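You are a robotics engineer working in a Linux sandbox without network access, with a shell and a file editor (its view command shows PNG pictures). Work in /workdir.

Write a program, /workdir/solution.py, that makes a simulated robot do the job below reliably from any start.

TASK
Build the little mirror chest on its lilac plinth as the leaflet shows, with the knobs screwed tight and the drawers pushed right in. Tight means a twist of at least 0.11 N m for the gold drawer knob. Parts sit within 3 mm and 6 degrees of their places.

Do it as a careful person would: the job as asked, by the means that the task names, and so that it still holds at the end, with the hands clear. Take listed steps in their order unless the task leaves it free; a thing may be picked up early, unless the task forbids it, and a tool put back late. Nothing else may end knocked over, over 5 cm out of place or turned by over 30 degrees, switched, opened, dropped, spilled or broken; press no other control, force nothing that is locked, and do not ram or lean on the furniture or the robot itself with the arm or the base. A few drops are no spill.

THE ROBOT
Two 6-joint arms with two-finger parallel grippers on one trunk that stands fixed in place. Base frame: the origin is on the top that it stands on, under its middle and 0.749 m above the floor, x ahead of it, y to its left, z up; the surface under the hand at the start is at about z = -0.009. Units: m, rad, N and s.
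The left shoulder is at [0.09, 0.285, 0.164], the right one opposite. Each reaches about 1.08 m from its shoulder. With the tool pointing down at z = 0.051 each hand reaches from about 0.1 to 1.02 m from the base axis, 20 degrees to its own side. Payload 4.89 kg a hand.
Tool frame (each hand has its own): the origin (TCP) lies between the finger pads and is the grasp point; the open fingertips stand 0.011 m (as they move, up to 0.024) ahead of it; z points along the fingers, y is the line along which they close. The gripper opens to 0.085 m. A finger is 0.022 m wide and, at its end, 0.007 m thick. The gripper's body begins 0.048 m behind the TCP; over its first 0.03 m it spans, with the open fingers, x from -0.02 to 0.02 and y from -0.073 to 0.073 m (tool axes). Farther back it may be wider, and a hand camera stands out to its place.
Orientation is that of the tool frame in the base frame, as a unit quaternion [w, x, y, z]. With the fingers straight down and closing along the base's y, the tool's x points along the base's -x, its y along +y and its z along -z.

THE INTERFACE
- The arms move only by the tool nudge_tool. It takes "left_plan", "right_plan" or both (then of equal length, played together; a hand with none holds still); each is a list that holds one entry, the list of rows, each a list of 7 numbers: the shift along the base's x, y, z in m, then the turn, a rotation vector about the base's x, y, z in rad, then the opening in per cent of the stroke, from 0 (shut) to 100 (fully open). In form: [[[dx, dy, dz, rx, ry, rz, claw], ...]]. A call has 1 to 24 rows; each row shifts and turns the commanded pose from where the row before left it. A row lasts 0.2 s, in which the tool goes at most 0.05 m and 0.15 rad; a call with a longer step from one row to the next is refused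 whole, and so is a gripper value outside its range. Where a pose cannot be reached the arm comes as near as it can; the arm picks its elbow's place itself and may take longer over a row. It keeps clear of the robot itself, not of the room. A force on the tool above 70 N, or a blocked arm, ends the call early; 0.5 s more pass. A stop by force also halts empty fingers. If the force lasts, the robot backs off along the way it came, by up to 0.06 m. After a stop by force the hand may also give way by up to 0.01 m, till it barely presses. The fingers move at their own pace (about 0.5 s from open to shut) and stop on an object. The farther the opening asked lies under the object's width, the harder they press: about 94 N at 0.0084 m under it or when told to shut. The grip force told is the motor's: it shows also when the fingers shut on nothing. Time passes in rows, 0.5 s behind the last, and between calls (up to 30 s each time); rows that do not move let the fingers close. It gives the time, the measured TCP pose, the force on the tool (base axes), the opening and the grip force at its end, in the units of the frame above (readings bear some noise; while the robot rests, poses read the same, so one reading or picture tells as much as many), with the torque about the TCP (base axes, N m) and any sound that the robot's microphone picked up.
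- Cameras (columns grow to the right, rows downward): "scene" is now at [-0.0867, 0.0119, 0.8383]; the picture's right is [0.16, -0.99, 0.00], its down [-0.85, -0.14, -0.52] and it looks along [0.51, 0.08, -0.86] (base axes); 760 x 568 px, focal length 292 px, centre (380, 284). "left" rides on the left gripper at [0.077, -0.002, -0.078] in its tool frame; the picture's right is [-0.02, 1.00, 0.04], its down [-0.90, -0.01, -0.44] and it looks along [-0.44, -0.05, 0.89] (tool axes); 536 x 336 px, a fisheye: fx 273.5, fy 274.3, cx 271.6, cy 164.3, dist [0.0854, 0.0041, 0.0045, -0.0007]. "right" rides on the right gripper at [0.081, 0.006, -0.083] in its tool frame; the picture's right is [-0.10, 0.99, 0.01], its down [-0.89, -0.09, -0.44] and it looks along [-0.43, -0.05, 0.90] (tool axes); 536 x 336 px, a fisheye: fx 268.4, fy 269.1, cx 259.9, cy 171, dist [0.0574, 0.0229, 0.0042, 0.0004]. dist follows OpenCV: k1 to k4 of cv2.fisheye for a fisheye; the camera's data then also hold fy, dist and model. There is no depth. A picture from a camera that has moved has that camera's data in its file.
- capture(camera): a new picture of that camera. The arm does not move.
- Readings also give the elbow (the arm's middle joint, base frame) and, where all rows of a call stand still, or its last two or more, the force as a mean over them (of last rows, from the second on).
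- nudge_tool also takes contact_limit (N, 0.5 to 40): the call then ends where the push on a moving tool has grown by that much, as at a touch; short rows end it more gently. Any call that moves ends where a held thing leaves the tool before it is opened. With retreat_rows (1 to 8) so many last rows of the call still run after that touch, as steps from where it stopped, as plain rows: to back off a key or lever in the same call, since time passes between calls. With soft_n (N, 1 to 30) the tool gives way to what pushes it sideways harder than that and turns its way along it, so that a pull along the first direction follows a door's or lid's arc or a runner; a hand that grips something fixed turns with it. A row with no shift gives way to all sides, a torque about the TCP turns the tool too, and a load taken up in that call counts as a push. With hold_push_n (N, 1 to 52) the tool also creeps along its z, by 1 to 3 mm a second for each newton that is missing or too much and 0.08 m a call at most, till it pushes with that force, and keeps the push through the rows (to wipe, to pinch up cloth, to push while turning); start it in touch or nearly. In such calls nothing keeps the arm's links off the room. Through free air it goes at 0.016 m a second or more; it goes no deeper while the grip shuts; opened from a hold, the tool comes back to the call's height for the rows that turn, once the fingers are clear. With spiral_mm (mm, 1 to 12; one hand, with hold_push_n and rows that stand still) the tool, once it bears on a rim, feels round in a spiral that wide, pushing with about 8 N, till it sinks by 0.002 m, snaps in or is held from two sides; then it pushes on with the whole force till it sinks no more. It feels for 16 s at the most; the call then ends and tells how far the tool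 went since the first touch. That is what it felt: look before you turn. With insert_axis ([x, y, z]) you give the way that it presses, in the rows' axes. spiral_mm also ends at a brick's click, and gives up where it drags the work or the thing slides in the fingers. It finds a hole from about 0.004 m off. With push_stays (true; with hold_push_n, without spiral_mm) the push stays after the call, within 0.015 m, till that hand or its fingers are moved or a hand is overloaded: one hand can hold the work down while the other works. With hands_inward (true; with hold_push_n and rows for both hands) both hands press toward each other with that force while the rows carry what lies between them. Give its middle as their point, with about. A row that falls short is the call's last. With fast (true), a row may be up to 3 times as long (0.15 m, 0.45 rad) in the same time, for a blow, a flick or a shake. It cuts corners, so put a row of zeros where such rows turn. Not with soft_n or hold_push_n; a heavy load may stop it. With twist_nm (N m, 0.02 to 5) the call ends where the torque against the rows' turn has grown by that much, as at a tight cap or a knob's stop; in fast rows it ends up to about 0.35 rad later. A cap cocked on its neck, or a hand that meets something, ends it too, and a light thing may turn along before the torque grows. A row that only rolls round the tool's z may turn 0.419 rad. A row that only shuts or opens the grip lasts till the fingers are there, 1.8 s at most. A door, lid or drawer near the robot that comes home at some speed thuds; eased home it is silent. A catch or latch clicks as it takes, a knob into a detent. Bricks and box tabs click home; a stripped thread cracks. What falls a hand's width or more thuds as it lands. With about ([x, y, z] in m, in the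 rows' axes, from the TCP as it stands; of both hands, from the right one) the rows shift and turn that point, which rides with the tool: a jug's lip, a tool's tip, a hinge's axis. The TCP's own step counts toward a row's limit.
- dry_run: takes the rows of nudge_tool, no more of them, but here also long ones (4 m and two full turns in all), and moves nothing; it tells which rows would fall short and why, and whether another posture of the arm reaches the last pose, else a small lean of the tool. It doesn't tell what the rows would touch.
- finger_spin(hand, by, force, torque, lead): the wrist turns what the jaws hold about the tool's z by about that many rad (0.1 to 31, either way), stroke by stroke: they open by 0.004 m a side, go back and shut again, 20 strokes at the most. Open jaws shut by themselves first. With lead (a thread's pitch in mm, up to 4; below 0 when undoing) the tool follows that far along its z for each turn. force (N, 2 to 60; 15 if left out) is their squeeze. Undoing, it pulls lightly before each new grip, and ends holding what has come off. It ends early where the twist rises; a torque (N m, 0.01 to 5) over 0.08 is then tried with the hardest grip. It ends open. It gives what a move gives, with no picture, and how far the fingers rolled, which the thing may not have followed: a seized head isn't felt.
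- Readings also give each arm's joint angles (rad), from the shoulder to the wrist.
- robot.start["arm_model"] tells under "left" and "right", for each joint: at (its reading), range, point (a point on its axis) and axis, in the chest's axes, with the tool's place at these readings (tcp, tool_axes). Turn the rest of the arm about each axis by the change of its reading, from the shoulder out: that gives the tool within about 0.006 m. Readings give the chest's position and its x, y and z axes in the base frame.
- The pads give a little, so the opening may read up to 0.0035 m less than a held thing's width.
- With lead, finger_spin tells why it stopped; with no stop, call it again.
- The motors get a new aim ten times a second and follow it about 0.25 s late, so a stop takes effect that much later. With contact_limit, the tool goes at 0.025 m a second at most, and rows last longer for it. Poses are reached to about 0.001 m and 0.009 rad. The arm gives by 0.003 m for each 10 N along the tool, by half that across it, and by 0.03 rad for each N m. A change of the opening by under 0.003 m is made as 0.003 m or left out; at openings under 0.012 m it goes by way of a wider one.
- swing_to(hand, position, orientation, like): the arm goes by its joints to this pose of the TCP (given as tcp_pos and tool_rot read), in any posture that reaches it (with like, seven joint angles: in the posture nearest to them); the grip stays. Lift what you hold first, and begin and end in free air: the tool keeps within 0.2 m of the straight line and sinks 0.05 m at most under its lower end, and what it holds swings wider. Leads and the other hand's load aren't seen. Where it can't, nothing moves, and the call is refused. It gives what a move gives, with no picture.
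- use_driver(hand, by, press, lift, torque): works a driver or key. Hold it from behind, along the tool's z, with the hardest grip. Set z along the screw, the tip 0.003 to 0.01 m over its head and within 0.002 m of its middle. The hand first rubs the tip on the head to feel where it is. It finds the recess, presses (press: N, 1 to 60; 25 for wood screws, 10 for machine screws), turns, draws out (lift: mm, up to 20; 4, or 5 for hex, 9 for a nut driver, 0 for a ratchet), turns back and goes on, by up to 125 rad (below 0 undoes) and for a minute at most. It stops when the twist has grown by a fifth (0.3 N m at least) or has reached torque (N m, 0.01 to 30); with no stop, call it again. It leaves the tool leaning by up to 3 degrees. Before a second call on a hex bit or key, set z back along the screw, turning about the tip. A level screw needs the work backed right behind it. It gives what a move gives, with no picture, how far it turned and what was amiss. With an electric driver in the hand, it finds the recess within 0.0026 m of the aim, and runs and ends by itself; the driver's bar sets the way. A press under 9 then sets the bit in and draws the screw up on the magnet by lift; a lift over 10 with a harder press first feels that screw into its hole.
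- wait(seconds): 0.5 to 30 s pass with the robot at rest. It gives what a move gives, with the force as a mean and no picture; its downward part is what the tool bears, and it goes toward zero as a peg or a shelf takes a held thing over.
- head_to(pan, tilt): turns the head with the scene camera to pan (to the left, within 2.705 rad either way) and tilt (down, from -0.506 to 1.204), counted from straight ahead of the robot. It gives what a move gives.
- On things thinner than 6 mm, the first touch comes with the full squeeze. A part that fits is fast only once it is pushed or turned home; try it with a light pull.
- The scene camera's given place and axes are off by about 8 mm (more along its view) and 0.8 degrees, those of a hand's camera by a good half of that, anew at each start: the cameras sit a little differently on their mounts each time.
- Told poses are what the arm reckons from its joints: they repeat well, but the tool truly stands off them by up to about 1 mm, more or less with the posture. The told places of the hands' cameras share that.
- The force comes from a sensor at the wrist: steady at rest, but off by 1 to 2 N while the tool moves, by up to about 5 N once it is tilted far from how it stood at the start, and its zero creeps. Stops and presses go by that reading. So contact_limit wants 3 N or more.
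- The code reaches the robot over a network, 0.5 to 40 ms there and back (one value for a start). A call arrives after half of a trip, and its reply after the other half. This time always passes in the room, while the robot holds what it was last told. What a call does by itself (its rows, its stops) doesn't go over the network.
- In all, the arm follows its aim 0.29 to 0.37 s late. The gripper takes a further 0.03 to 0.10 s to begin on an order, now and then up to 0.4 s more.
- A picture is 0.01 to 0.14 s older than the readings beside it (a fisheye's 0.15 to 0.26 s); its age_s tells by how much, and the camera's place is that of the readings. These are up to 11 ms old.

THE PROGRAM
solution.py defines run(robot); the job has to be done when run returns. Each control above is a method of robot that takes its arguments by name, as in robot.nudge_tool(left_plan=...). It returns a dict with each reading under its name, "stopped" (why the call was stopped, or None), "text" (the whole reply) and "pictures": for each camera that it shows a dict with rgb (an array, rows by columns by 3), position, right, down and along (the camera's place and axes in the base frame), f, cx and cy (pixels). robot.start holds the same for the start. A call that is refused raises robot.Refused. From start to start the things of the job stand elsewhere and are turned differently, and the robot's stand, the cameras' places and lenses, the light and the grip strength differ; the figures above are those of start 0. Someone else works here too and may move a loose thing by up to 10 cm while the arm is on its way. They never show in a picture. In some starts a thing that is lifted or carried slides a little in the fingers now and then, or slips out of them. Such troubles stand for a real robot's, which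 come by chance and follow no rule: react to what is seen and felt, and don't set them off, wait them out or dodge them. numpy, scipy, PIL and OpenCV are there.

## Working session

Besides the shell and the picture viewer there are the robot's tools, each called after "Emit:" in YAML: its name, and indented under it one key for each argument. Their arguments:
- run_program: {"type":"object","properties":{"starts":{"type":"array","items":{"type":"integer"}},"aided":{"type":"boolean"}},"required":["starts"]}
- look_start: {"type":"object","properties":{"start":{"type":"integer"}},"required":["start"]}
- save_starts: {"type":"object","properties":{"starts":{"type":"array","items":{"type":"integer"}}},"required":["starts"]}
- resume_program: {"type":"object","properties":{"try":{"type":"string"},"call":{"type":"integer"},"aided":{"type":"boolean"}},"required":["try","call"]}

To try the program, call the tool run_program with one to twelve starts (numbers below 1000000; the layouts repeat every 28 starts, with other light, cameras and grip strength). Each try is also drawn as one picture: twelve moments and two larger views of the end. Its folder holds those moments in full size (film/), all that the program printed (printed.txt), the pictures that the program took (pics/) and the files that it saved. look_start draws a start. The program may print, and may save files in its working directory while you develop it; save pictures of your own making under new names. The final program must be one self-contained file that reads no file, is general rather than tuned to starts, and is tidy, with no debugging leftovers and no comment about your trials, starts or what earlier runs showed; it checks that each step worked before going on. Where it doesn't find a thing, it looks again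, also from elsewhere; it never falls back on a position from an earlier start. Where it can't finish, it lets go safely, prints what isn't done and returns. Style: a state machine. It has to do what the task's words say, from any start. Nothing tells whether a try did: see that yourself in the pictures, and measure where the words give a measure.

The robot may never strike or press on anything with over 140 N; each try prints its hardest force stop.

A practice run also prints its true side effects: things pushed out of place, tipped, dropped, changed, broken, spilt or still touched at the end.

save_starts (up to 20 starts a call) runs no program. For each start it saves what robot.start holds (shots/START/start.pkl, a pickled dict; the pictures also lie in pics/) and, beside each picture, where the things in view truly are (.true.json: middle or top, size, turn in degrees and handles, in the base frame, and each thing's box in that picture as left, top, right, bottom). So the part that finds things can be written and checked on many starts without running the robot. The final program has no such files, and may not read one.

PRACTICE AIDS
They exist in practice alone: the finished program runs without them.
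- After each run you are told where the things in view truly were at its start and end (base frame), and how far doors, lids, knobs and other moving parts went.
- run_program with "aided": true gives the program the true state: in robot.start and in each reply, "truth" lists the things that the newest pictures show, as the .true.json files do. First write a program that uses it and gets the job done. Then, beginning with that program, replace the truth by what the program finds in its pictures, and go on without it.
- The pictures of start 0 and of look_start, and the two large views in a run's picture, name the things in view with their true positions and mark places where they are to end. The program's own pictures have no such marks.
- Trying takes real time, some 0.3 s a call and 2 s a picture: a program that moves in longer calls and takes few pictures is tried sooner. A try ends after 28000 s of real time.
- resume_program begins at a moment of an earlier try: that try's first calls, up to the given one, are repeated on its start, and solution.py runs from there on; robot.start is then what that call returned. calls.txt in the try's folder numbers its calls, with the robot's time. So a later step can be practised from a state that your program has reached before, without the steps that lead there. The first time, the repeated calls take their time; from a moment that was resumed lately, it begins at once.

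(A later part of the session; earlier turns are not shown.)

View /workdir/runs/003_start2/pics/000_scene.png

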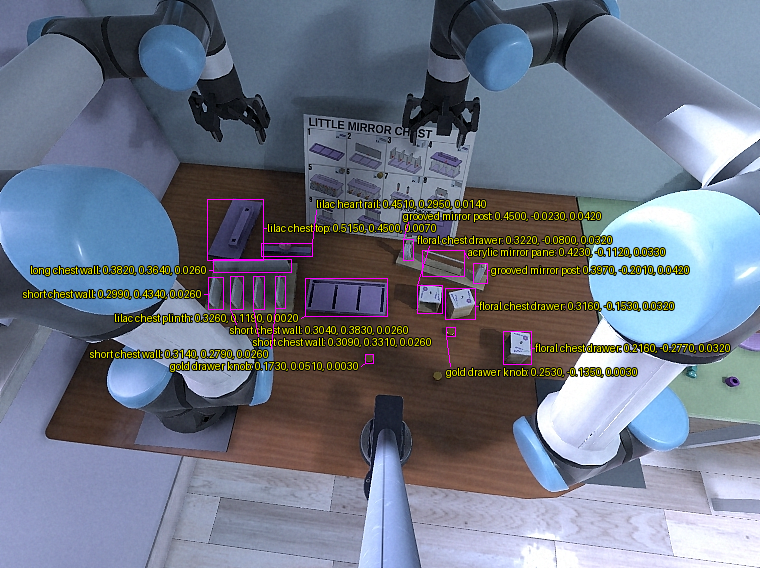

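```bash
cd /workdir; python3 -c "
import json,pickle,os
import numpy as np
ss=sorted(int(s) for s in os.listdir('/workdir/shots'))
sizes={}
for s in ss:
    T={}
    for c in ['scene','left','right']:
        d=json.load(open(f'/workdir/shots/{s}/pics/000_{c}.true.json'))
        for t in d['things']:
            T[(t['name'],tuple(t['centre']))]=t
            sizes.setdefault(t['name'],set()).add(tuple(t['size']))
            if t['name']=='leaflet' or set(t)-{'name','centre','size','yaw','tilt','foot_top_z','box'}: print(t)
    st=pickle.load(open(f'/workdir/shots/{s}/start.pkl','rb'))
    P=st['pictures']
    z=[t['foot_top_z'][0] for t in T.values() if 'plinth' in t['name']]
    print(s,z,np.round(P['scene']['position'],2),P['scene']['f'],P['scene']['rgb'].shape[:2],P['scene'].get('dist'),P['left']['f'],P['right']['f'],P['left']['rgb'].shape[:2],np.round(st['left_tcp_pos'],2),np.round(st['right_tcp_pos'],2))
for k,v in sizes.items(): print(k,v)
"
```

```text
0 [-0.009] [-0.09  0.01  0.84] 291.8 (568, 760) None 273.5 268.4 (336, 536) [0.47 0.37 0.26] [ 0.62 -0.18  0.31]
1 [-0.001] [-0.09  0.01  0.83] 334.3 (568, 760) None 279.1 275.1 (336, 536) [0.66 0.39 0.27] [ 0.52 -0.21  0.3 ]
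2 [-0.005] [-0.09  0.    0.84] 376.6 (568, 760) None 279.8 260.2 (336, 536) [0.55 0.36 0.28] [ 0.56 -0.06  0.3 ]
3 [-0.005] [-0.1   0.01  0.83] 317.1 (568, 760) None 276.9 272.1 (336, 536) [0.53 0.18 0.31] [ 0.57 -0.31  0.29]
4 [-0.002] [-0.1  -0.01  0.83] 324.8 (568, 760) None 267.1 273.1 (336, 536) [0.53 0.19 0.33] [ 0.61 -0.38  0.24]
5 [-0.01] [-0.09  0.01  0.83] 380.6 (568, 760) None 267.7 279.7 (336, 536) [0.5  0.25 0.29] [ 0.58 -0.18  0.28]
6 [-0.007] [-0.1   0.    0.83] 378.5 (568, 760) None 275.6 248.8 (336, 536) [0.49 0.27 0.26] [ 0.54 -0.16  0.26]
7 [-0.004] [-0.08  0.02  0.84] 392.6 (568, 760) None 285.6 272.7 (336, 536) [0.56 0.23 0.31] [ 0.57 -0.26  0.32]
8 [-0.003] [-0.09  0.01  0.83] 289.1 (568, 760) None 274.2 281.8 (336, 536) [0.53 0.2  0.32] [ 0.51 -0.28  0.27]
9 [-0.005] [-0.09  0.01  0.83] 384.9 (568, 760) None 261.8 257.9 (336, 536) [0.52 0.21 0.33] [ 0.51 -0.22  0.29]
10 [-0.004] [-0.09  0.02  0.83] 302.5 (568, 760) None 260.9 253.0 (336, 536) [0.69 0.3  0.26] [ 0.58 -0.17  0.25]
12 [-0.006] [-0.09  0.    0.83] 362.8 (568, 760) None 260.7 276.7 (336, 536) [0.54 0.28 0.34] [ 0.51 -0.23  0.33]
13 [-0.001] [-0.09 -0.01  0.84] 378.4 (568, 760) None 267.5 277.7 (336, 536) [0.51 0.24 0.33] [ 0.6  -0.32  0.25]
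14 [-0.001] [-0.09  0.    0.83] 289.8 (568, 760) None 258.7 274.6 (336, 536) [0.55 0.13 0.28] [ 0.53 -0.32  0.27]
15 [-0.008] [-0.09  0.    0.84] 338.5 (568, 760) None 275.5 263.1 (336, 536) [0.52 0.22 0.25] [ 0.51 -0.24  0.34]
16 [-0.006] [-0.09 -0.    0.84] 284.7 (568, 760) None 263.3 282.6 (336, 536) [0.62 0.21 0.31] [ 0.59 -0.28  0.27]
17 [-0.009] [-0.09  0.01  0.83] 341.8 (568, 760) None 272.6 257.4 (336, 536) [0.56 0.29 0.24] [ 0.55 -0.13  0.31]
18 [0.0] [-0.09 -0.01  0.83] 356.7 (568, 760) None 279.1 272.6 (336, 536) [0.55 0.11 0.32] [ 0.57 -0.3   0.25]
19 [-0.004] [-0.09  0.    0.84] 359.4 (568, 760) None 264.6 268.5 (336, 536) [0.54 0.14 0.27] [ 0.54 -0.28  0.26]
{'name': 'leaflet', 'centre': [0.61, -0.042, 0.136], 'size': [0.443, 0.203, 0.28], 'yaw': -87.0, 'tilt': 0, 'foot_top_z': [-0.004, 0.275], 'box': [363, 105, 543, 237]}
{'name': 'leaflet', 'centre': [0.61, -0.042, 0.136], 'size': [0.443, 0.203, 0.28], 'yaw': -87.0, 'tilt': 0, 'foot_top_z': [-0.004, 0.275], 'box': [-47, -21, 236, 294]}
{'name': 'leaflet', 'centre': [0.61, -0.042, 0.136], 'size': [0.443, 0.203, 0.28], 'yaw': -87.0, 'tilt': 0, 'foot_top_z': [-0.004, 0.275], 'box': [85, 85, 611, 428]}
20 [-0.004] [-0.09  0.01  0.83] 332.2 (568, 760) None 243.7 266.7 (336, 536) [0.65 0.26 0.24] [ 0.54 -0.16  0.24]
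21 [-0.007] [-0.09 -0.01  0.83] 375.5 (568, 760) None 271.7 270.5 (336, 536) [0.63 0.17 0.29] [ 0.55 -0.29  0.31]
22 [-0.006] [-0.1  -0.01  0.83] 319.9 (568, 760) None 265.9 271.0 (336, 536) [ 0.39 -0.04  0.32] [ 0.52 -0.59  0.31]
23 [-0.002] [-0.09 -0.    0.84] 308.1 (568, 760) None 279.9 266.9 (336, 536) [0.52 0.22 0.35] [ 0.62 -0.33  0.32]
{'name': 'leaflet', 'centre': [0.566, -0.038, 0.138], 'size': [0.438, 0.201, 0.277], 'yaw': -93.0, 'tilt': 0, 'foot_top_z': [0.0, 0.276], 'box': [339, 123, 497, 242]}
{'name': 'leaflet', 'centre': [0.566, -0.038, 0.138], 'size': [0.438, 0.201, 0.277], 'yaw': -93.0, 'tilt': 0, 'foot_top_z': [0.0, 0.276], 'box': [-76, 43, 170, 376]}
{'name': 'leaflet', 'centre': [0.566, -0.038, 0.138], 'size': [0.438, 0.201, 0.277], 'yaw': -93.0, 'tilt': 0, 'foot_top_z': [0.0, 0.276], 'box': [55, 52, 589, 340]}
24 [0.0] [-0.1   0.01  0.83] 291.7 (568, 760) None 265.5 265.6 (336, 536) [0.55 0.32 0.25] [ 0.55 -0.11  0.26]
25 [-0.008] [-0.09  0.01  0.84] 296.3 (568, 760) None 277.6 253.4 (336, 536) [0.54 0.15 0.33] [ 0.53 -0.19  0.3 ]
26 [-0.004] [-0.09 -0.    0.84] 336.5 (568, 760) None 255.1 244.8 (336, 536) [0.65 0.21 0.25] [ 0.49 -0.28  0.27]
27 [0.0] [-0.09  0.    0.84] 358.3 (568, 760) None 268.9 275.3 (336, 536) [0.48 0.29 0.28] [ 0.65 -0.28  0.27]
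39 [-0.008] [-0.09 -0.    0.84] 287.7 (568, 760) None 276.9 269.6 (336, 536) [0.59 0.18 0.26] [ 0.63 -0.33  0.31]
lilac chest plinth {(0.197, 0.088, 0.015), (0.198, 0.089, 0.015), (0.218, 0.098, 0.017), (0.207, 0.093, 0.016), (0.215, 0.096, 0.016), (0.194, 0.087, 0.015), (0.212, 0.095, 0.016), (0.203, 0.091, 0.015), (0.195, 0.087, 0.015), (0.2, 0.09, 0.015), (0.217, 0.097, 0.017), (0.199, 0.089, 0.015), (0.214, 0.096, 0.016), (0.196, 0.088, 0.015), (0.22, 0.098, 0.017), (0.216, 0.097, 0.016)}
short chest wall {(0.007, 0.072, 0.059), (0.007, 0.066, 0.054), (0.007, 0.071, 0.058), (0.007, 0.073, 0.06), (0.006, 0.065, 0.053), (0.007, 0.067, 0.054), (0.007, 0.072, 0.058), (0.007, 0.068, 0.055), (0.007, 0.071, 0.057), (0.007, 0.066, 0.053), (0.007, 0.073, 0.059), (0.007, 0.065, 0.053), (0.007, 0.069, 0.056)}
long chest wall {(0.201, 0.007, 0.059), (0.184, 0.007, 0.054), (0.182, 0.006, 0.053), (0.187, 0.007, 0.054), (0.183, 0.007, 0.053), (0.203, 0.007, 0.059), (0.181, 0.006, 0.053), (0.185, 0.007, 0.054), (0.186, 0.007, 0.054), (0.198, 0.007, 0.057), (0.194, 0.007, 0.056), (0.205, 0.007, 0.06), (0.189, 0.007, 0.055), (0.2, 0.007, 0.058), (0.202, 0.007, 0.059)}
lilac chest top {(0.197, 0.088, 0.024), (0.198, 0.089, 0.024), (0.218, 0.098, 0.027), (0.199, 0.089, 0.025), (0.2, 0.09, 0.025), (0.194, 0.087, 0.024), (0.214, 0.096, 0.027), (0.212, 0.095, 0.026), (0.216, 0.097, 0.027), (0.207, 0.093, 0.026), (0.195, 0.087, 0.024), (0.198, 0.089, 0.025), (0.196, 0.088, 0.024), (0.217, 0.097, 0.027), (0.215, 0.096, 0.027), (0.22, 0.098, 0.027), (0.203, 0.091, 0.025)}
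floral chest drawer {(0.056, 0.046, 0.084), (0.05, 0.041, 0.075), (0.054, 0.044, 0.081), (0.056, 0.045, 0.082), (0.053, 0.043, 0.079), (0.056, 0.046, 0.083), (0.052, 0.043, 0.077), (0.051, 0.041, 0.075), (0.05, 0.041, 0.074), (0.052, 0.042, 0.076), (0.055, 0.045, 0.082), (0.056, 0.045, 0.083), (0.051, 0.042, 0.076)}
grooved mirror post {(0.016, 0.016, 0.093), (0.017, 0.017, 0.095), (0.015, 0.015, 0.085), (0.015, 0.015, 0.087), (0.016, 0.016, 0.092), (0.017, 0.017, 0.094), (0.015, 0.015, 0.086), (0.016, 0.016, 0.089), (0.016, 0.016, 0.091), (0.015, 0.015, 0.084)}
acrylic mirror pane {(0.099, 0.005, 0.066), (0.102, 0.005, 0.068), (0.111, 0.005, 0.073), (0.109, 0.005, 0.073), (0.1, 0.005, 0.067), (0.106, 0.005, 0.07), (0.103, 0.005, 0.069), (0.108, 0.005, 0.072), (0.101, 0.005, 0.067), (0.109, 0.005, 0.072), (0.1, 0.005, 0.066), (0.111, 0.005, 0.074), (0.11, 0.005, 0.073), (0.112, 0.005, 0.074)}
lilac heart rail {(0.138, 0.018, 0.041), (0.13, 0.017, 0.039), (0.143, 0.018, 0.043), (0.133, 0.017, 0.039), (0.134, 0.017, 0.04), (0.129, 0.017, 0.039), (0.144, 0.019, 0.043), (0.135, 0.017, 0.04), (0.131, 0.017, 0.039), (0.145, 0.019, 0.043), (0.146, 0.019, 0.044), (0.144, 0.018, 0.043), (0.129, 0.017, 0.038), (0.132, 0.017, 0.039), (0.141, 0.018, 0.042)}
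gold drawer knob {(0.022, 0.022, 0.019), (0.022, 0.022, 0.018), (0.019, 0.019, 0.017), (0.02, 0.02, 0.017), (0.021, 0.021, 0.018)}
leaflet {(0.438, 0.201, 0.277), (0.443, 0.203, 0.28)}
```

```bash
mkdir -p /workdir/dev && cd /workdir && cat > dev/base0.py <<'EOF'
import numpy as np, pickle, time
from scipy.spatial.transform import Rotation as Rot
def q2R(q): return Rot.from_quat([q[1],q[2],q[3],q[0]]).as_matrix()
def R2q(R):
    q=Rot.from_matrix(R).as_quat(); return [float(q[3]),float(q[0]),float(q[1]),float(q[2])]
def rv(v): return Rot.from_rotvec(v).as_matrix()
def Rz(a): return rv([0,0,a])
DOWN=np.diag([-1.,1,-1])
class Bot:
    def __init__(s,robot):
        s.r=robot; s.last=robot.start; s.truth={}
        s.cmd={h:(np.array(s.last[h+'_tcp_pos']),q2R(s.last[h+'_tool_rot'])) for h in('left','right')}
        s.claw={h:100. for h in s.cmd}; s.cam={}
        for h in s.cmd:
            if h in s.last['pictures']:
                P=s.last['pictures'][h]; p,R=s.cmd[h]
                s.cam[h]=(R.T@(P['position']-p),R.T@np.c_[P['right'],P['down'],P['along']])
        s.shots=[]
    def go(s,h,p,R=None,claw=None,step=0.045,**kw):
        p0,R0=s.cmd[h]; R=R0 if R is None else R; p=np.array(p,float)
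        if claw is not None: s.claw[h]=claw
        w=Rot.from_matrix(R@R0.T).as_rotvec()
        n=int(max(1,np.ceil(np.linalg.norm(p-p0)/step),np.ceil(np.linalg.norm(w)/0.14)))
        row=[*map(float,(p-p0)/n),*map(float,w/n),float(s.claw[h])]
        while n>0:
            k=min(n,24); n-=k
            s.last=s.r.nudge_tool(**{h+'_plan':[[row]*k]},**kw)
            if s.last['stopped']: print('STOP',s.last['stopped']); break
        pm=np.array(s.last[h+'_tcp_pos']); Rm=q2R(s.last[h+'_tool_rot'])
        if s.last['stopped'] or np.linalg.norm(pm-p)>0.004:
            print('short',h,p,pm,s.last['text'][:300]); s.cmd[h]=(pm,Rm)
        else: s.cmd[h]=(p,R)
        return s.last
    def look(s,h,tgt,dist,az,tilt,name,safe=0.25):
        R=Rz(az)@rv([0,-tilt,0])@DOWN
        c,C=s.cam[h]
        p=np.array(tgt)-dist*(R@C[:,2])-R@c
        p0=s.cmd[h][0]
        if safe:
            s.go(h,[p0[0],p0[1],max(safe,p0[2])]); s.go(h,[p[0],p[1],max(safe,p[2])],R)
        s.go(h,p,R)
        return s.shot(h,name)
    def shot(s,h,name):
        o=s.r.capture(camera=h); s.shots.append((name,h,o)); return o
    def save(s): pickle.dump(s.shots,open('shots.pkl','wb'))
EOF
cat dev/base0.py > solution.py; cat >> solution.py <<'EOF'
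def run(robot):
    b=Bot(robot)
    T=robot.start['truth']; print(type(T), T)
    t=time.time(); o=b.go('right',[0.4,-0.1,0.33]); print(time.time()-t, o['text'], list(o), list(o['pictures']))
    print([a for a in dir(robot) if not a.startswith('_')])
    t=time.time(); o=b.shot('right','a'); print(time.time()-t, o['text'], o.get('truth'))
    b.look('right',[0.61,0.03,0.14],0.36,0,0.5,'leaf',safe=0)
    for z,x in((0.21,0.66),(0.13,0.615),(0.05,0.57)):
        for y in(0.15,0.03,-0.09):
            b.look('right',[x,y,z],0.19,0,0.45,'leaf',safe=0)
    b.save()
EOF
```

```text
(no output)
```

Emit:
run_program:
  starts: [2]
  aided: true

```text
start 2: the program ran to its end; ended at 19 s after 22 calls; force stops 0; side effects: none; picture: runs/004_start2/film.png
truly, at the start (base frame, m): lilac chest plinth middle [0.326, 0.119, 0.002], turned -90.0 degrees; short chest wall middle [0.299, 0.434, 0.026], turned 95.0 degrees; short chest wall middle [0.304, 0.383, 0.026], turned 95.0 degrees; short chest wall middle [0.309, 0.331, 0.026], turned 95.0 degrees; short chest wall middle [0.314, 0.279, 0.026], turned 95.0 degrees; long chest wall middle [0.382, 0.364, 0.026], turned 95.0 degrees; lilac chest top middle [0.515, 0.45, 0.007], turned 175.0 degrees; floral chest drawer middle [0.322, -0.08, 0.032], turned 87.0 degrees; floral chest drawer middle [0.316, -0.153, 0.032], turned -71.0 degrees; floral chest drawer middle [0.216, -0.277, 0.032], turned -4.0 degrees; grooved mirror post middle [0.45, -0.023, 0.042], turned -113.0 degrees; grooved mirror post middle [0.397, -0.201, 0.042], turned -12.0 degrees; acrylic mirror pane middle [0.423, -0.112, 0.033], turned 74.0 degrees; lilac heart rail middle [0.451, 0.295, 0.014], turned 92.0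 degrees; gold drawer knob middle [0.173, 0.051, 0.003], turned 168.0 degrees; gold drawer knob middle [0.253, -0.135, 0.003], turned -154.0 degrees
truly, at the end (base frame, m): lilac chest plinth middle [0.326, 0.119, 0.002], turned -90.0 degrees; short chest wall middle [0.299, 0.434, 0.026], turned 95.0 degrees; short chest wall middle [0.304, 0.383, 0.026], turned 95.0 degrees; short chest wall middle [0.309, 0.331, 0.026], turned 95.0 degrees; short chest wall middle [0.314, 0.279, 0.026], turned 95.0 degrees; long chest wall middle [0.382, 0.364, 0.026], turned 95.0 degrees; lilac chest top middle [0.515, 0.45, 0.007], turned 175.0 degrees; floral chest drawer middle [0.322, -0.08, 0.032], turned 87.0 degrees; floral chest drawer middle [0.316, -0.153, 0.032], turned -71.0 degrees; floral chest drawer middle [0.216, -0.277, 0.032], turned -4.0 degrees; grooved mirror post middle [0.45, -0.023, 0.042], turned -113.0 degrees; grooved mirror post middle [0.397, -0.201, 0.042], turned -12.0 degrees; acrylic mirror pane middle [0.423, -0.112, 0.033], turned 74.0 degrees; lilac heart rail middle [0.451, 0.295, 0.014], turned 92.0 degrees; gold drawer knob middle [0.173, 0.051, 0.003], turned 168.0 degrees; gold drawer knob middle [0.253, -0.135, 0.003], turned -154.0 degrees
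position', 'chest axes', 'head pan, tilt', 'truth', 'pictures'] []
['Refused', 'start']
0.6719620227813721 taken [{'name': 'lilac chest plinth', 'centre': [0.326, 0.119, 0.002], 'size': [0.195, 0.087, 0.015], 'yaw': -90.0, 'tilt': 0, 'foot_top_z': [-0.005, 0.01]}, {'name': 'short chest wall', 'centre': [0.299, 0.434, 0.026], 'size': [0.006, 0.065, 0.053], 'yaw': 95.0, 'tilt': 0, 'foot_top_z': [0.0, 0.053]}, {'name': 'short chest wall', 'centre': [0.304, 0.383, 0.026], 'size': [0.006, 0.065, 0.053], 'yaw': 95.0, 'tilt': 0, 'foot_top_z': [0.0, 0.053]}, {'name': 'short chest wall', 'centre': [0.309, 0.331, 0.026], 'size': [0.006, 0.065, 0.053], 'yaw': 95.0, 'tilt': 0, 'foot_top_z': [0.0, 0.053]}, {'name': 'short chest wall', 'centre': [0.314, 0.279, 0.026], 'size': [0.006, 0.065, 0.053], 'yaw': 95.0, 'tilt': 0, 'foot_top_z': [0.0, 0.053]}, {'name': 'long chest wall', 'centre': [0.382, 0.364, 0.026], 'size': [0.182, 0.006, 0.053], 'yaw': 95.0, 'tilt': 0, 'foot_top_z': [0.0, 0.053]}, {'name': 'lilac chest top', 'centre': [0.515, 0.45, 0.007], 'size': [0.195, 0.087, 0.024], 'yaw': 175.0, 'tilt': 0, 'foot_top_z': [-0.005, 0.019]}, {'name': 'floral chest drawer', 'centre': [0.322, -0.08, 0.032], 'size': [0.05, 0.041, 0.074], 'yaw': 87.0, 'tilt': 0, 'foot_top_z': [-0.005, 0.069]}, {'name': 'floral chest drawer', 'centre': [0.316, -0.153, 0.032], 'size': [0.05, 0.041, 0.074], 'yaw': -71.0, 'tilt': 0, 'foot_top_z': [-0.005, 0.069]}, {'name': 'floral chest drawer', 'centre': [0.216, -0.277, 0.032], 'size': [0.05, 0.041, 0.074], 'yaw': -4.0, 'tilt': 0, 'foot_top_z': [-0.005, 0.069]}, {'name': 'grooved mirror post', 'centre': [0.45, -0.023, 0.042], 'size': [0.015, 0.015, 0.084], 'yaw': -113.0, 'tilt': 0, 'foot_top_z': [0.0, 0.084]}, {'name': 'grooved mirror post', 'centre': [0.397, -0.201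, 0.042], 'size': [0.015, 0.015, 0.084], 'yaw': -12.0, 'tilt': 0, 'foot_top_z': [0.0, 0.084]}, {'name': 'acrylic mirror pane', 'centre': [0.423, -0.112, 0.033], 'size': [0.099, 0.005, 0.066], 'yaw': 74.0, 'tilt': 0, 'foot_top_z': [0.0, 0.066]}, {'name': 'lilac heart rail', 'centre': [0.451, 0.295, 0.014], 'size': [0.13, 0.017, 0.039], 'yaw': 92.0, 'tilt': 0, 'foot_top_z': [-0.005, 0.034]}, {'name': 'gold drawer knob', 'centre': [0.173, 0.051, 0.003], 'size': [0.019, 0.019, 0.017], 'yaw': 168.0, 'tilt': 0, 'foot_top_z': [-0.005, 0.012]}, {'name': 'gold drawer knob', 'centre': [0.253, -0.135, 0.003], 'size': [0.019, 0.019, 0.017], 'yaw': -154.0, 'tilt': 0, 'foot_top_z': [-0.005, 0.012]}]
```

```bash
cd /workdir; ls -la runs/004_start2 runs/004_start2/*/ | head -80; cut -c1-300 runs/004_start2/printed.txt | head -40; head -5 runs/004_start2/calls.txt | cut -c1-300
cat > dev/mont.py <<'EOF'
import sys,pickle,numpy as np,cv2
def mont(ims,cols,out,scale=1.0,labels=None,rot=False):
    ims=[cv2.resize(i[::-1,::-1] if rot else i,None,fx=scale,fy=scale,interpolation=cv2.INTER_CUBIC) for i in ims]
    h=max(i.shape[0] for i in ims); w=max(i.shape[1] for i in ims); rows=-(-len(ims)//cols)
    M=np.zeros((rows*h,cols*w,3),np.uint8)
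    for k,i in enumerate(ims):
        i=np.ascontiguousarray(i)
        if i.ndim==2: i=np.dstack([i]*3)
        cv2.putText(i,str(labels[k] if labels else k),(4,16),0,0.5,(255,255,0),1)
        M[k//cols*h:k//cols*h+i.shape[0],k%cols*w:k%cols*w+i.shape[1]]=i
    cv2.imwrite(out,M[:,:,::-1])
if __name__=='__main__':
    S=pickle.load(open(sys.argv[1]+'/shots.pkl','rb'))
    idx=eval(sys.argv[2]); cols=int(sys.argv[3]); sc=float(sys.argv[4])
    mont([S[i][2]['pictures'][S[i][1]]['rgb'] for i in idx],cols,'/workdir/my/v.png',sc,[f'{i} {S[i][0]}' for i in idx],True)
EOF
python3 dev/mont.py runs/004_start2 "range(2,11)" 3 1.25
```

```text
runs/004_start2:
total 6948
drwxr-xr-x 4 agent agent    4096 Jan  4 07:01 .
drwxr-xr-x 4 agent agent    4096 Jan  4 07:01 ..
-rw-r--r-- 1 agent agent     410 Jan  1  1970 calls.txt
drwxr-xr-x 2 agent agent    4096 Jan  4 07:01 film
-rw-r--r-- 1 agent agent 1104402 Jan  1  1970 film.png
drwxr-xr-x 2 agent agent    4096 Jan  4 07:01 pics
-rw-r--r-- 1 agent agent    6115 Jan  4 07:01 printed.txt
-rw-r--r-- 1 agent agent 5975212 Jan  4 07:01 shots.pkl
-rw-r--r-- 1 agent agent    2699 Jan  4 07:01 solution.py

runs/004_start2/film/:
total 2920
drwxr-xr-x 2 agent agent   4096 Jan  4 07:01 .
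drwxr-xr-x 4 agent agent   4096 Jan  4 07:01 ..
-rw-r--r-- 1 agent agent 269391 Jan  1  1970 00_0s.png
-rw-r--r-- 1 agent agent 269391 Jan  1  1970 01_0s.png
-rw-r--r-- 1 agent agent 249040 Jan  1  1970 02_7s.png
-rw-r--r-- 1 agent agent 249040 Jan  1  1970 03_7s.png
-rw-r--r-- 1 agent agent 249040 Jan  1  1970 04_7s.png
-rw-r--r-- 1 agent agent 239201 Jan  1  1970 05_12s.png
-rw-r--r-- 1 agent agent 239201 Jan  1  1970 06_12s.png
-rw-r--r-- 1 agent agent 232531 Jan  1  1970 07_19s.png
-rw-r--r-- 1 agent agent 232531 Jan  1  1970 08_19s.png
-rw-r--r-- 1 agent agent 232531 Jan  1  1970 09_19s.png
-rw-r--r-- 1 agent agent 251463 Jan  1  1970 10_19s.png
-rw-r--r-- 1 agent agent 251463 Jan  1  1970 11_19s.png

runs/004_start2/pics/:
total 4424
drwxr-xr-x 2 agent agent   4096 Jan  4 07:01 .
drwxr-xr-x 4 agent agent   4096 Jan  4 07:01 ..
-rw-r--r-- 1 agent agent    267 Jan  1  1970 000_left.json
-rw-r--r-- 1 agent agent 238165 Jan  1  1970 000_left.png
-rw-r--r-- 1 agent agent    275 Jan  1  1970 000_right.json
-rw-r--r-- 1 agent agent 288768 Jan  1  1970 000_right.png
-rw-r--r-- 1 agent agent    198 Jan  1  1970 000_scene.json
-rw-r--r-- 1 agent agent 709870 Jan  1  1970 000_scene.png
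-rw-r--r-- 1 agent agent    275 Jan  1  1970 002_right.json
-rw-r--r-- 1 agent agent 288565 Jan  1  1970 002_right.png
-rw-r--r-- 1 agent agent    273 Jan  1  1970 004_right.json
-rw-r--r-- 1 agent agent 291908 Jan  1  1970 004_right.png
-rw-r--r-- 1 agent agent    274 Jan  1  1970 006_right.json
-rw-r--r-- 1 agent agent 286485 Jan  1  1970 006_right.png
-rw-r--r-- 1 agent agent    273 Jan  1  1970 009_right.json
-rw-r--r-- 1 agent agent 289963 Jan  1  1970 009_right.png
-rw-r--r-- 1 agent agent    273 Jan  1  1970 011_right.json
-rw-r--r-- 1 agent agent 283317 Jan  1  1970 011_right.png
-rw-r--r-- 1 agent agent    273 Jan  1  1970 013_right.json
-rw-r--r-- 1 agent agent 297025 Jan  1  1970 013_right.png
-rw-r--r-- 1 agent agent    273 Jan  1  1970 016_right.json
-rw-r--r-- 1 agent agent 303127 Jan  1  1970 016_right.png
-rw-r--r-- 1 agent agent    273 Jan  1  1970 018_right.json
-rw-r--r-- 1 agent agent 290691 Jan  1  1970 018_right.png
-rw-r--r-- 1 agent agent    274 Jan  1  1970 020_right.json
-rw-r--r-- 1 agent agent 287521 Jan  1  1970 020_right.png
-rw-r--r-- 1 agent agent    272 Jan  1  1970 022_right.json
-rw-r--r-- 1 agent agent 291562 Jan  1  1970 022_right.png
-rw-r--r-- 1 agent agent    274 Jan  1  1970 025_right.json
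-rw-r--r-- 1 agent agent 283965 Jan  1  1970 025_right.png
<class 'list'> [{'name': 'lilac chest plinth', 'centre': [0.326, 0.119, 0.002], 'size': [0.195, 0.087, 0.015], 'yaw': -90.0, 'tilt': 0, 'foot_top_z': [-0.005, 0.01]}, {'name': 'short chest wall', 'centre': [0.299, 0.434, 0.026], 'size': [0.006, 0.065, 0.053], 'yaw': 95.0, 'tilt': 0, 'foot_top_z': [0
1.007049560546875 time: 1.6
left_tcp_pos: [0.5488, 0.3555, 0.2841]
left_tool_rot: [-0.001, 0.001, 1.0, 0.0]
left_wrist_force: [-0.3, 0.2, 0.1]
left_moment: [-0.04, -0.05, 0.0]
left_grip_width: 0.0853
left_grip_force: 0.1
left_joint angles: [-0.143, -0.028, 0.0, 1.759, 1.73, 1.571, -0.145]
left_elbow: [0.0491, 0.411, 0.5891]
right_tcp_pos: [0.4, -0.0997, 0.3299]
right_tool_rot: [0.001, 0.0, 1.0, 0.001]
right_wrist_force: [0.7, 0.1, 0.0]
right_moment: [0.01, 0.13, 0.03]
right_grip_width: 0.0853
right_grip_force: 0.1
right_joint angles: [0.464, -0.105, 0.0, 1.714, 1.611, 1.569, 0.464]
right_elbow: [0.0169, -0.4341, 0.587]
right joints allow a turn about the tool's z of: [2.443, -3.491]
chest position: [-0.0001, -0.0001, 0.1639]
chest axes: [[1.0, -0.0001, 0.0], [0.0001, 1.0, 0.0], [0.0, 0.0, 1.0]]
head pan, tilt: [0.072, 1.086] ['stopped', 'text', 'time', 'left_tcp_pos', 'left_tool_rot', 'left_wrist_force', 'left_moment', 'left_grip_width', 'left_grip_force', 'left_joint angles', 'left_elbow', 'right_tcp_pos', 'right_tool_rot', 'right_wrist_force', 'right_moment', 'right_grip_width', 'right_g
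['Refused', 'start']
0.6719620227813721 taken [{'name': 'lilac chest plinth', 'centre': [0.326, 0.119, 0.002], 'size': [0.195, 0.087, 0.015], 'yaw': -90.0, 'tilt': 0, 'foot_top_z': [-0.005, 0.01]}, {'name': 'short chest wall', 'centre': [0.299, 0.434, 0.026], 'size': [0.006, 0.065, 0.053], 'yaw': 95.0, 'tilt': 0, 'foot_
1 1.6 s nudge_tool
2 1.6 s capture
3 3.0 s nudge_tool
4 3.1 s capture
5 4.9 s nudge_tool
```

View /workdir/my/v.png

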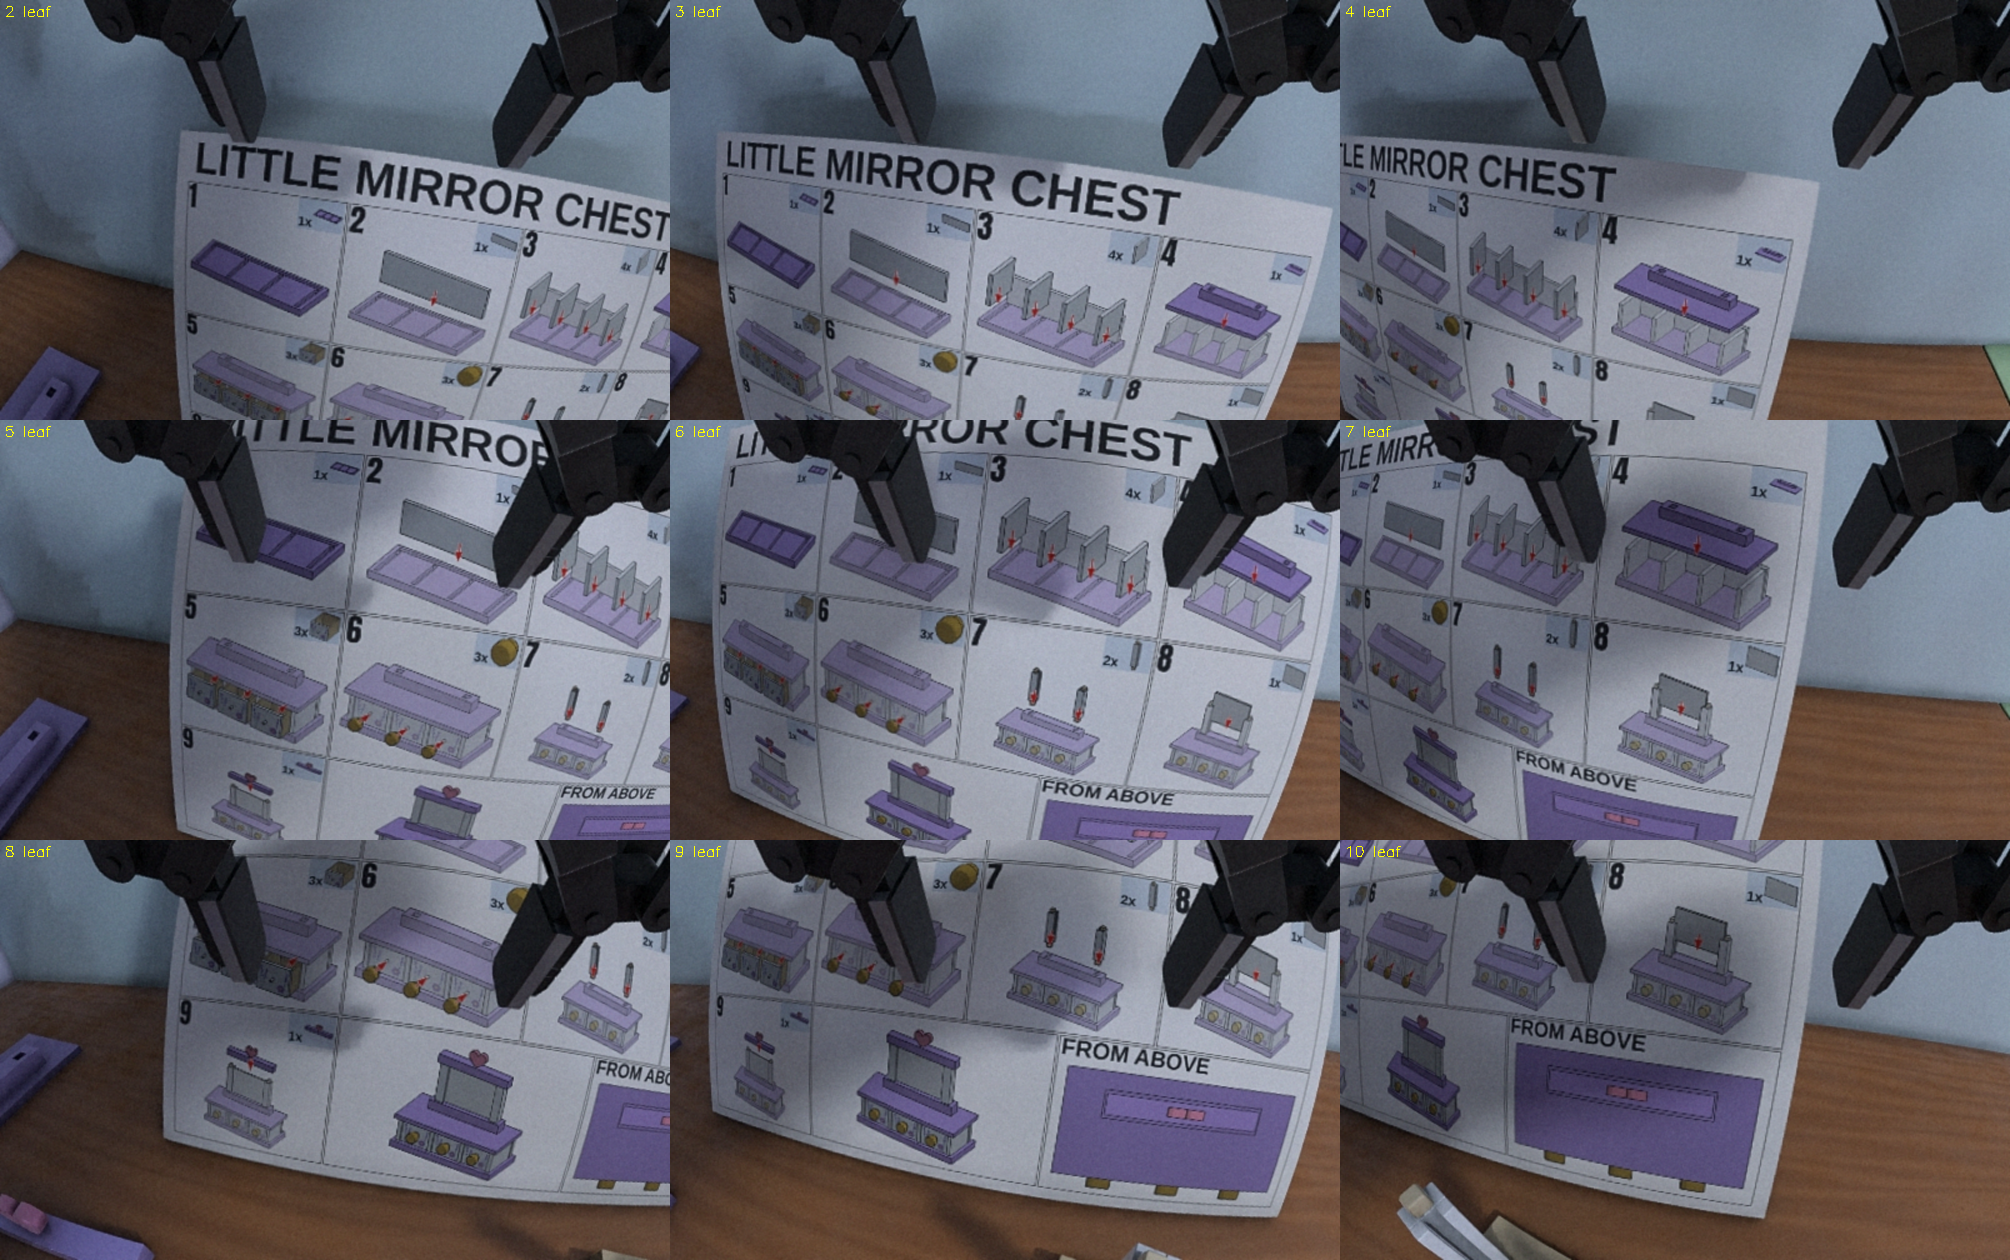

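```bash
cd /workdir
cat dev/base0.py > solution.py; cat >> solution.py <<'EOF'
def run(robot):
    b=Bot(robot)
    T=robot.start['truth']
    def get(n): return [t for t in T if n in t['name']]
    b.go('right',[0.35,-0.3,0.3])
    for n,d in(('plinth',0.17),('chest top',0.17),('long',0.16),('short',0.15),('rail',0.15)):
        t=get(n)[-1]
        for k,(az,tilt) in enumerate(((0,-0.45),(0,0.3),(-1.5,0.2),(1.2,0.0))):
            if n=='rail' and az>1: continue
            b.look('left',t['centre'],d,az,tilt,n,safe=0.2 if k==0 else 0)
    b.go('left',[0.35,0.3,0.3],DOWN)
    for n,d,i in(('floral',0.155,0),('floral',0.155,2),('post',0.16,0),('post',0.16,1),('pane',0.16,0),('knob',0.13,0)):
        t=get(n)[i]
        for k,(az,tilt) in enumerate(((0,-0.45),(0,0.4),(-1.2,0.2),(1.5,0.3))):
            b.look('right',t['centre'],d,az,tilt,n,safe=0.2 if k==0 else 0)
    b.save()
EOF
```

```text
(no output)
```

Emit:
run_program:
  starts: [23]
  aided: true

```text
start 23: the program ran to its end; ended at 157 s after 110 calls; force stops 0; side effects: none; picture: runs/005_start23/film.png
truly, at the start (base frame, m): lilac chest plinth middle [0.295, 0.048, 0.005], turned -19.0 degrees; short chest wall middle [0.313, 0.401, 0.029], turned 97.0 degrees; short chest wall middle [0.319, 0.349, 0.029], turned 97.0 degrees; short chest wall middle [0.326, 0.297, 0.029], turned 97.0 degrees; short chest wall middle [0.333, 0.245, 0.029], turned 97.0 degrees; long chest wall middle [0.399, 0.333, 0.029], turned 97.0 degrees; lilac chest top middle [0.562, 0.259, 0.01], turned 71.0 degrees; floral chest drawer middle [0.344, -0.111, 0.035], turned 34.0 degrees; floral chest drawer middle [0.366, -0.272, 0.035], turned 66.0 degrees; floral chest drawer middle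 [0.233, -0.327, 0.035], turned 140.0 degrees; grooved mirror post middle [0.423, -0.114, 0.045], turned 112.0 degrees; grooved mirror post middle [0.465, -0.297, 0.045], turned 100.0 degrees; acrylic mirror pane middle [0.444, -0.206, 0.036], turned 103.0 degrees; lilac heart rail middle [0.429, 0.011, 0.017], turned -102.0 degrees; gold drawer knob middle [0.325, -0.179, 0.006], turned -101.0 degrees; gold drawer knob middle [0.206, -0.193, 0.006], turned -89.0 degrees
truly, at the end (base frame, m): lilac chest plinth middle [0.295, 0.048, 0.005], turned -19.0 degrees; short chest wall middle [0.313, 0.401, 0.029], turned 97.0 degrees; short chest wall middle [0.319, 0.349, 0.029], turned 97.0 degrees; short chest wall middle [0.326, 0.297, 0.029], turned 97.0 degrees; short chest wall middle [0.333, 0.245, 0.029], turned 97.0 degrees; long chest wall middle [0.399, 0.333, 0.029], turned 97.0 degrees; lilac chest top middle [0.562, 0.259, 0.01], turned 71.0 degrees; floral chest drawer middle [0.328, -0.101, 0.035], turned 12.0 degrees; floral chest drawer middle [0.364, -0.276, 0.035], turned 66.0 degrees; floral chest drawer middle [0.233, -0.327, 0.035], turned 140.0 degrees; grooved mirror post middle [0.423, -0.114, 0.045], turned 112.0 degrees; grooved mirror post middle [0.465, -0.297, 0.045], turned 100.0 degrees; acrylic mirror pane middle [0.444, -0.206, 0.036], turned 103.0 degrees; lilac heart rail middle [0.429, 0.011, 0.017], turned -102.0 degrees; gold drawer knob middle [0.325, -0.179, 0.006], turned -101.0 degrees; gold drawer knob middle [0.206, -0.193, 0.006], turned -89.0 degrees
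STOP stopped in row 10 (left hand): the arm was blocked (hand on something outside); the commanded pose is now the measured one
short left [0.60473032 0.27093679 0.2       ] [0.5623 0.2542 0.2039] time: 20.8
left_tcp_pos: [0.5623, 0.2542, 0.2039]
left_tool_rot: [-0.211, -0.044, 0.976, -0.001]
left_wrist_force: [1.7, 0.3, -0.6]
left_moment: [0.03, 0.25, 0.05]
left_grip_width: 0.0852
left_grip_force: 0.1
left_joint angles: [0.044, 0.333, 0.0, 1.497, 1.405, 1.531, 0.126]
left_elbow: [0.1978, 0.4
STOP stopped in row 4 (left hand): the arm was blocked (hand on something outside); the commanded pose is now the measured one
short left [0.60473032 0.27093679 0.07111609] [0.5634 0.258  0.1698] time: 22.7
left_tcp_pos: [0.5634, 0.258, 0.1698]
left_tool_rot: [-0.21, -0.03, 0.977, -0.002]
left_wrist_force: [0.8, 0.5, -0.6]
left_moment: [-0.02, 0.13, 0.08]
left_grip_width: 0.0852
left_grip_force: 0.0
left_joint angles: [0.038, 0.356, 0.0, 1.555, 1.487, 1.538, 0.093]
left_elbow: [0.2079, 0.406
short right [ 0.22802489 -0.3320425   0.10613655] [ 0.2563 -0.3329  0.0943] time: 96.2
left_tcp_pos: [0.3479, 0.2995, 0.3011]
left_tool_rot: [0.001, 0.004, 1.0, -0.002]
left_wrist_force: [-0.1, -0.3, 0.7]
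left_moment: [0.05, -0.02, 0.01]
left_grip_width: 0.0852
left_grip_force: 0.1
left_joint angles: [-0.051, -0.518, 0.0, 2.065, 1.546, 1.567, -0.059]
left_elbow: [-0.15, 0.4
short right [ 0.23165444 -0.33745481  0.10570696] [ 0.2564 -0.3328  0.0941] time: 97.2
left_tcp_pos: [0.348, 0.2996, 0.3011]
left_tool_rot: [0.001, 0.004, 1.0, -0.002]
left_wrist_force: [-0.3, -0.4, 0.9]
left_moment: [0.06, -0.05, 0.01]
left_grip_width: 0.0852
left_grip_force: 0.1
left_joint angles: [-0.051, -0.518, 0.0, 2.065, 1.548, 1.567, -0.059]
left_elbow: [-0.15, 0.40
short right [ 0.23818206 -0.32521053  0.10627785] [ 0.2564 -0.3328  0.0941] time: 98.1
left_tcp_pos: [0.348, 0.2996, 0.3011]
left_tool_rot: [0.001, 0.004, 1.0, -0.002]
left_wrist_force: [-0.4, -0.5, 0.6]
left_moment: [0.06, -0.07, 0.01]
left_grip_width: 0.0852
left_grip_force: 0.0
left_joint angles: [-0.051, -0.518, 0.0, 2.065, 1.548, 1.567, -0.059]
left_elbow: [-0.15, 0.40
```

```bash
cd /workdir; python3 dev/mont.py runs/005_start23 "[0,1,2,5,6,7,8,9,12,13,16,17]" 3 1.25
```

```text
(no output)
```

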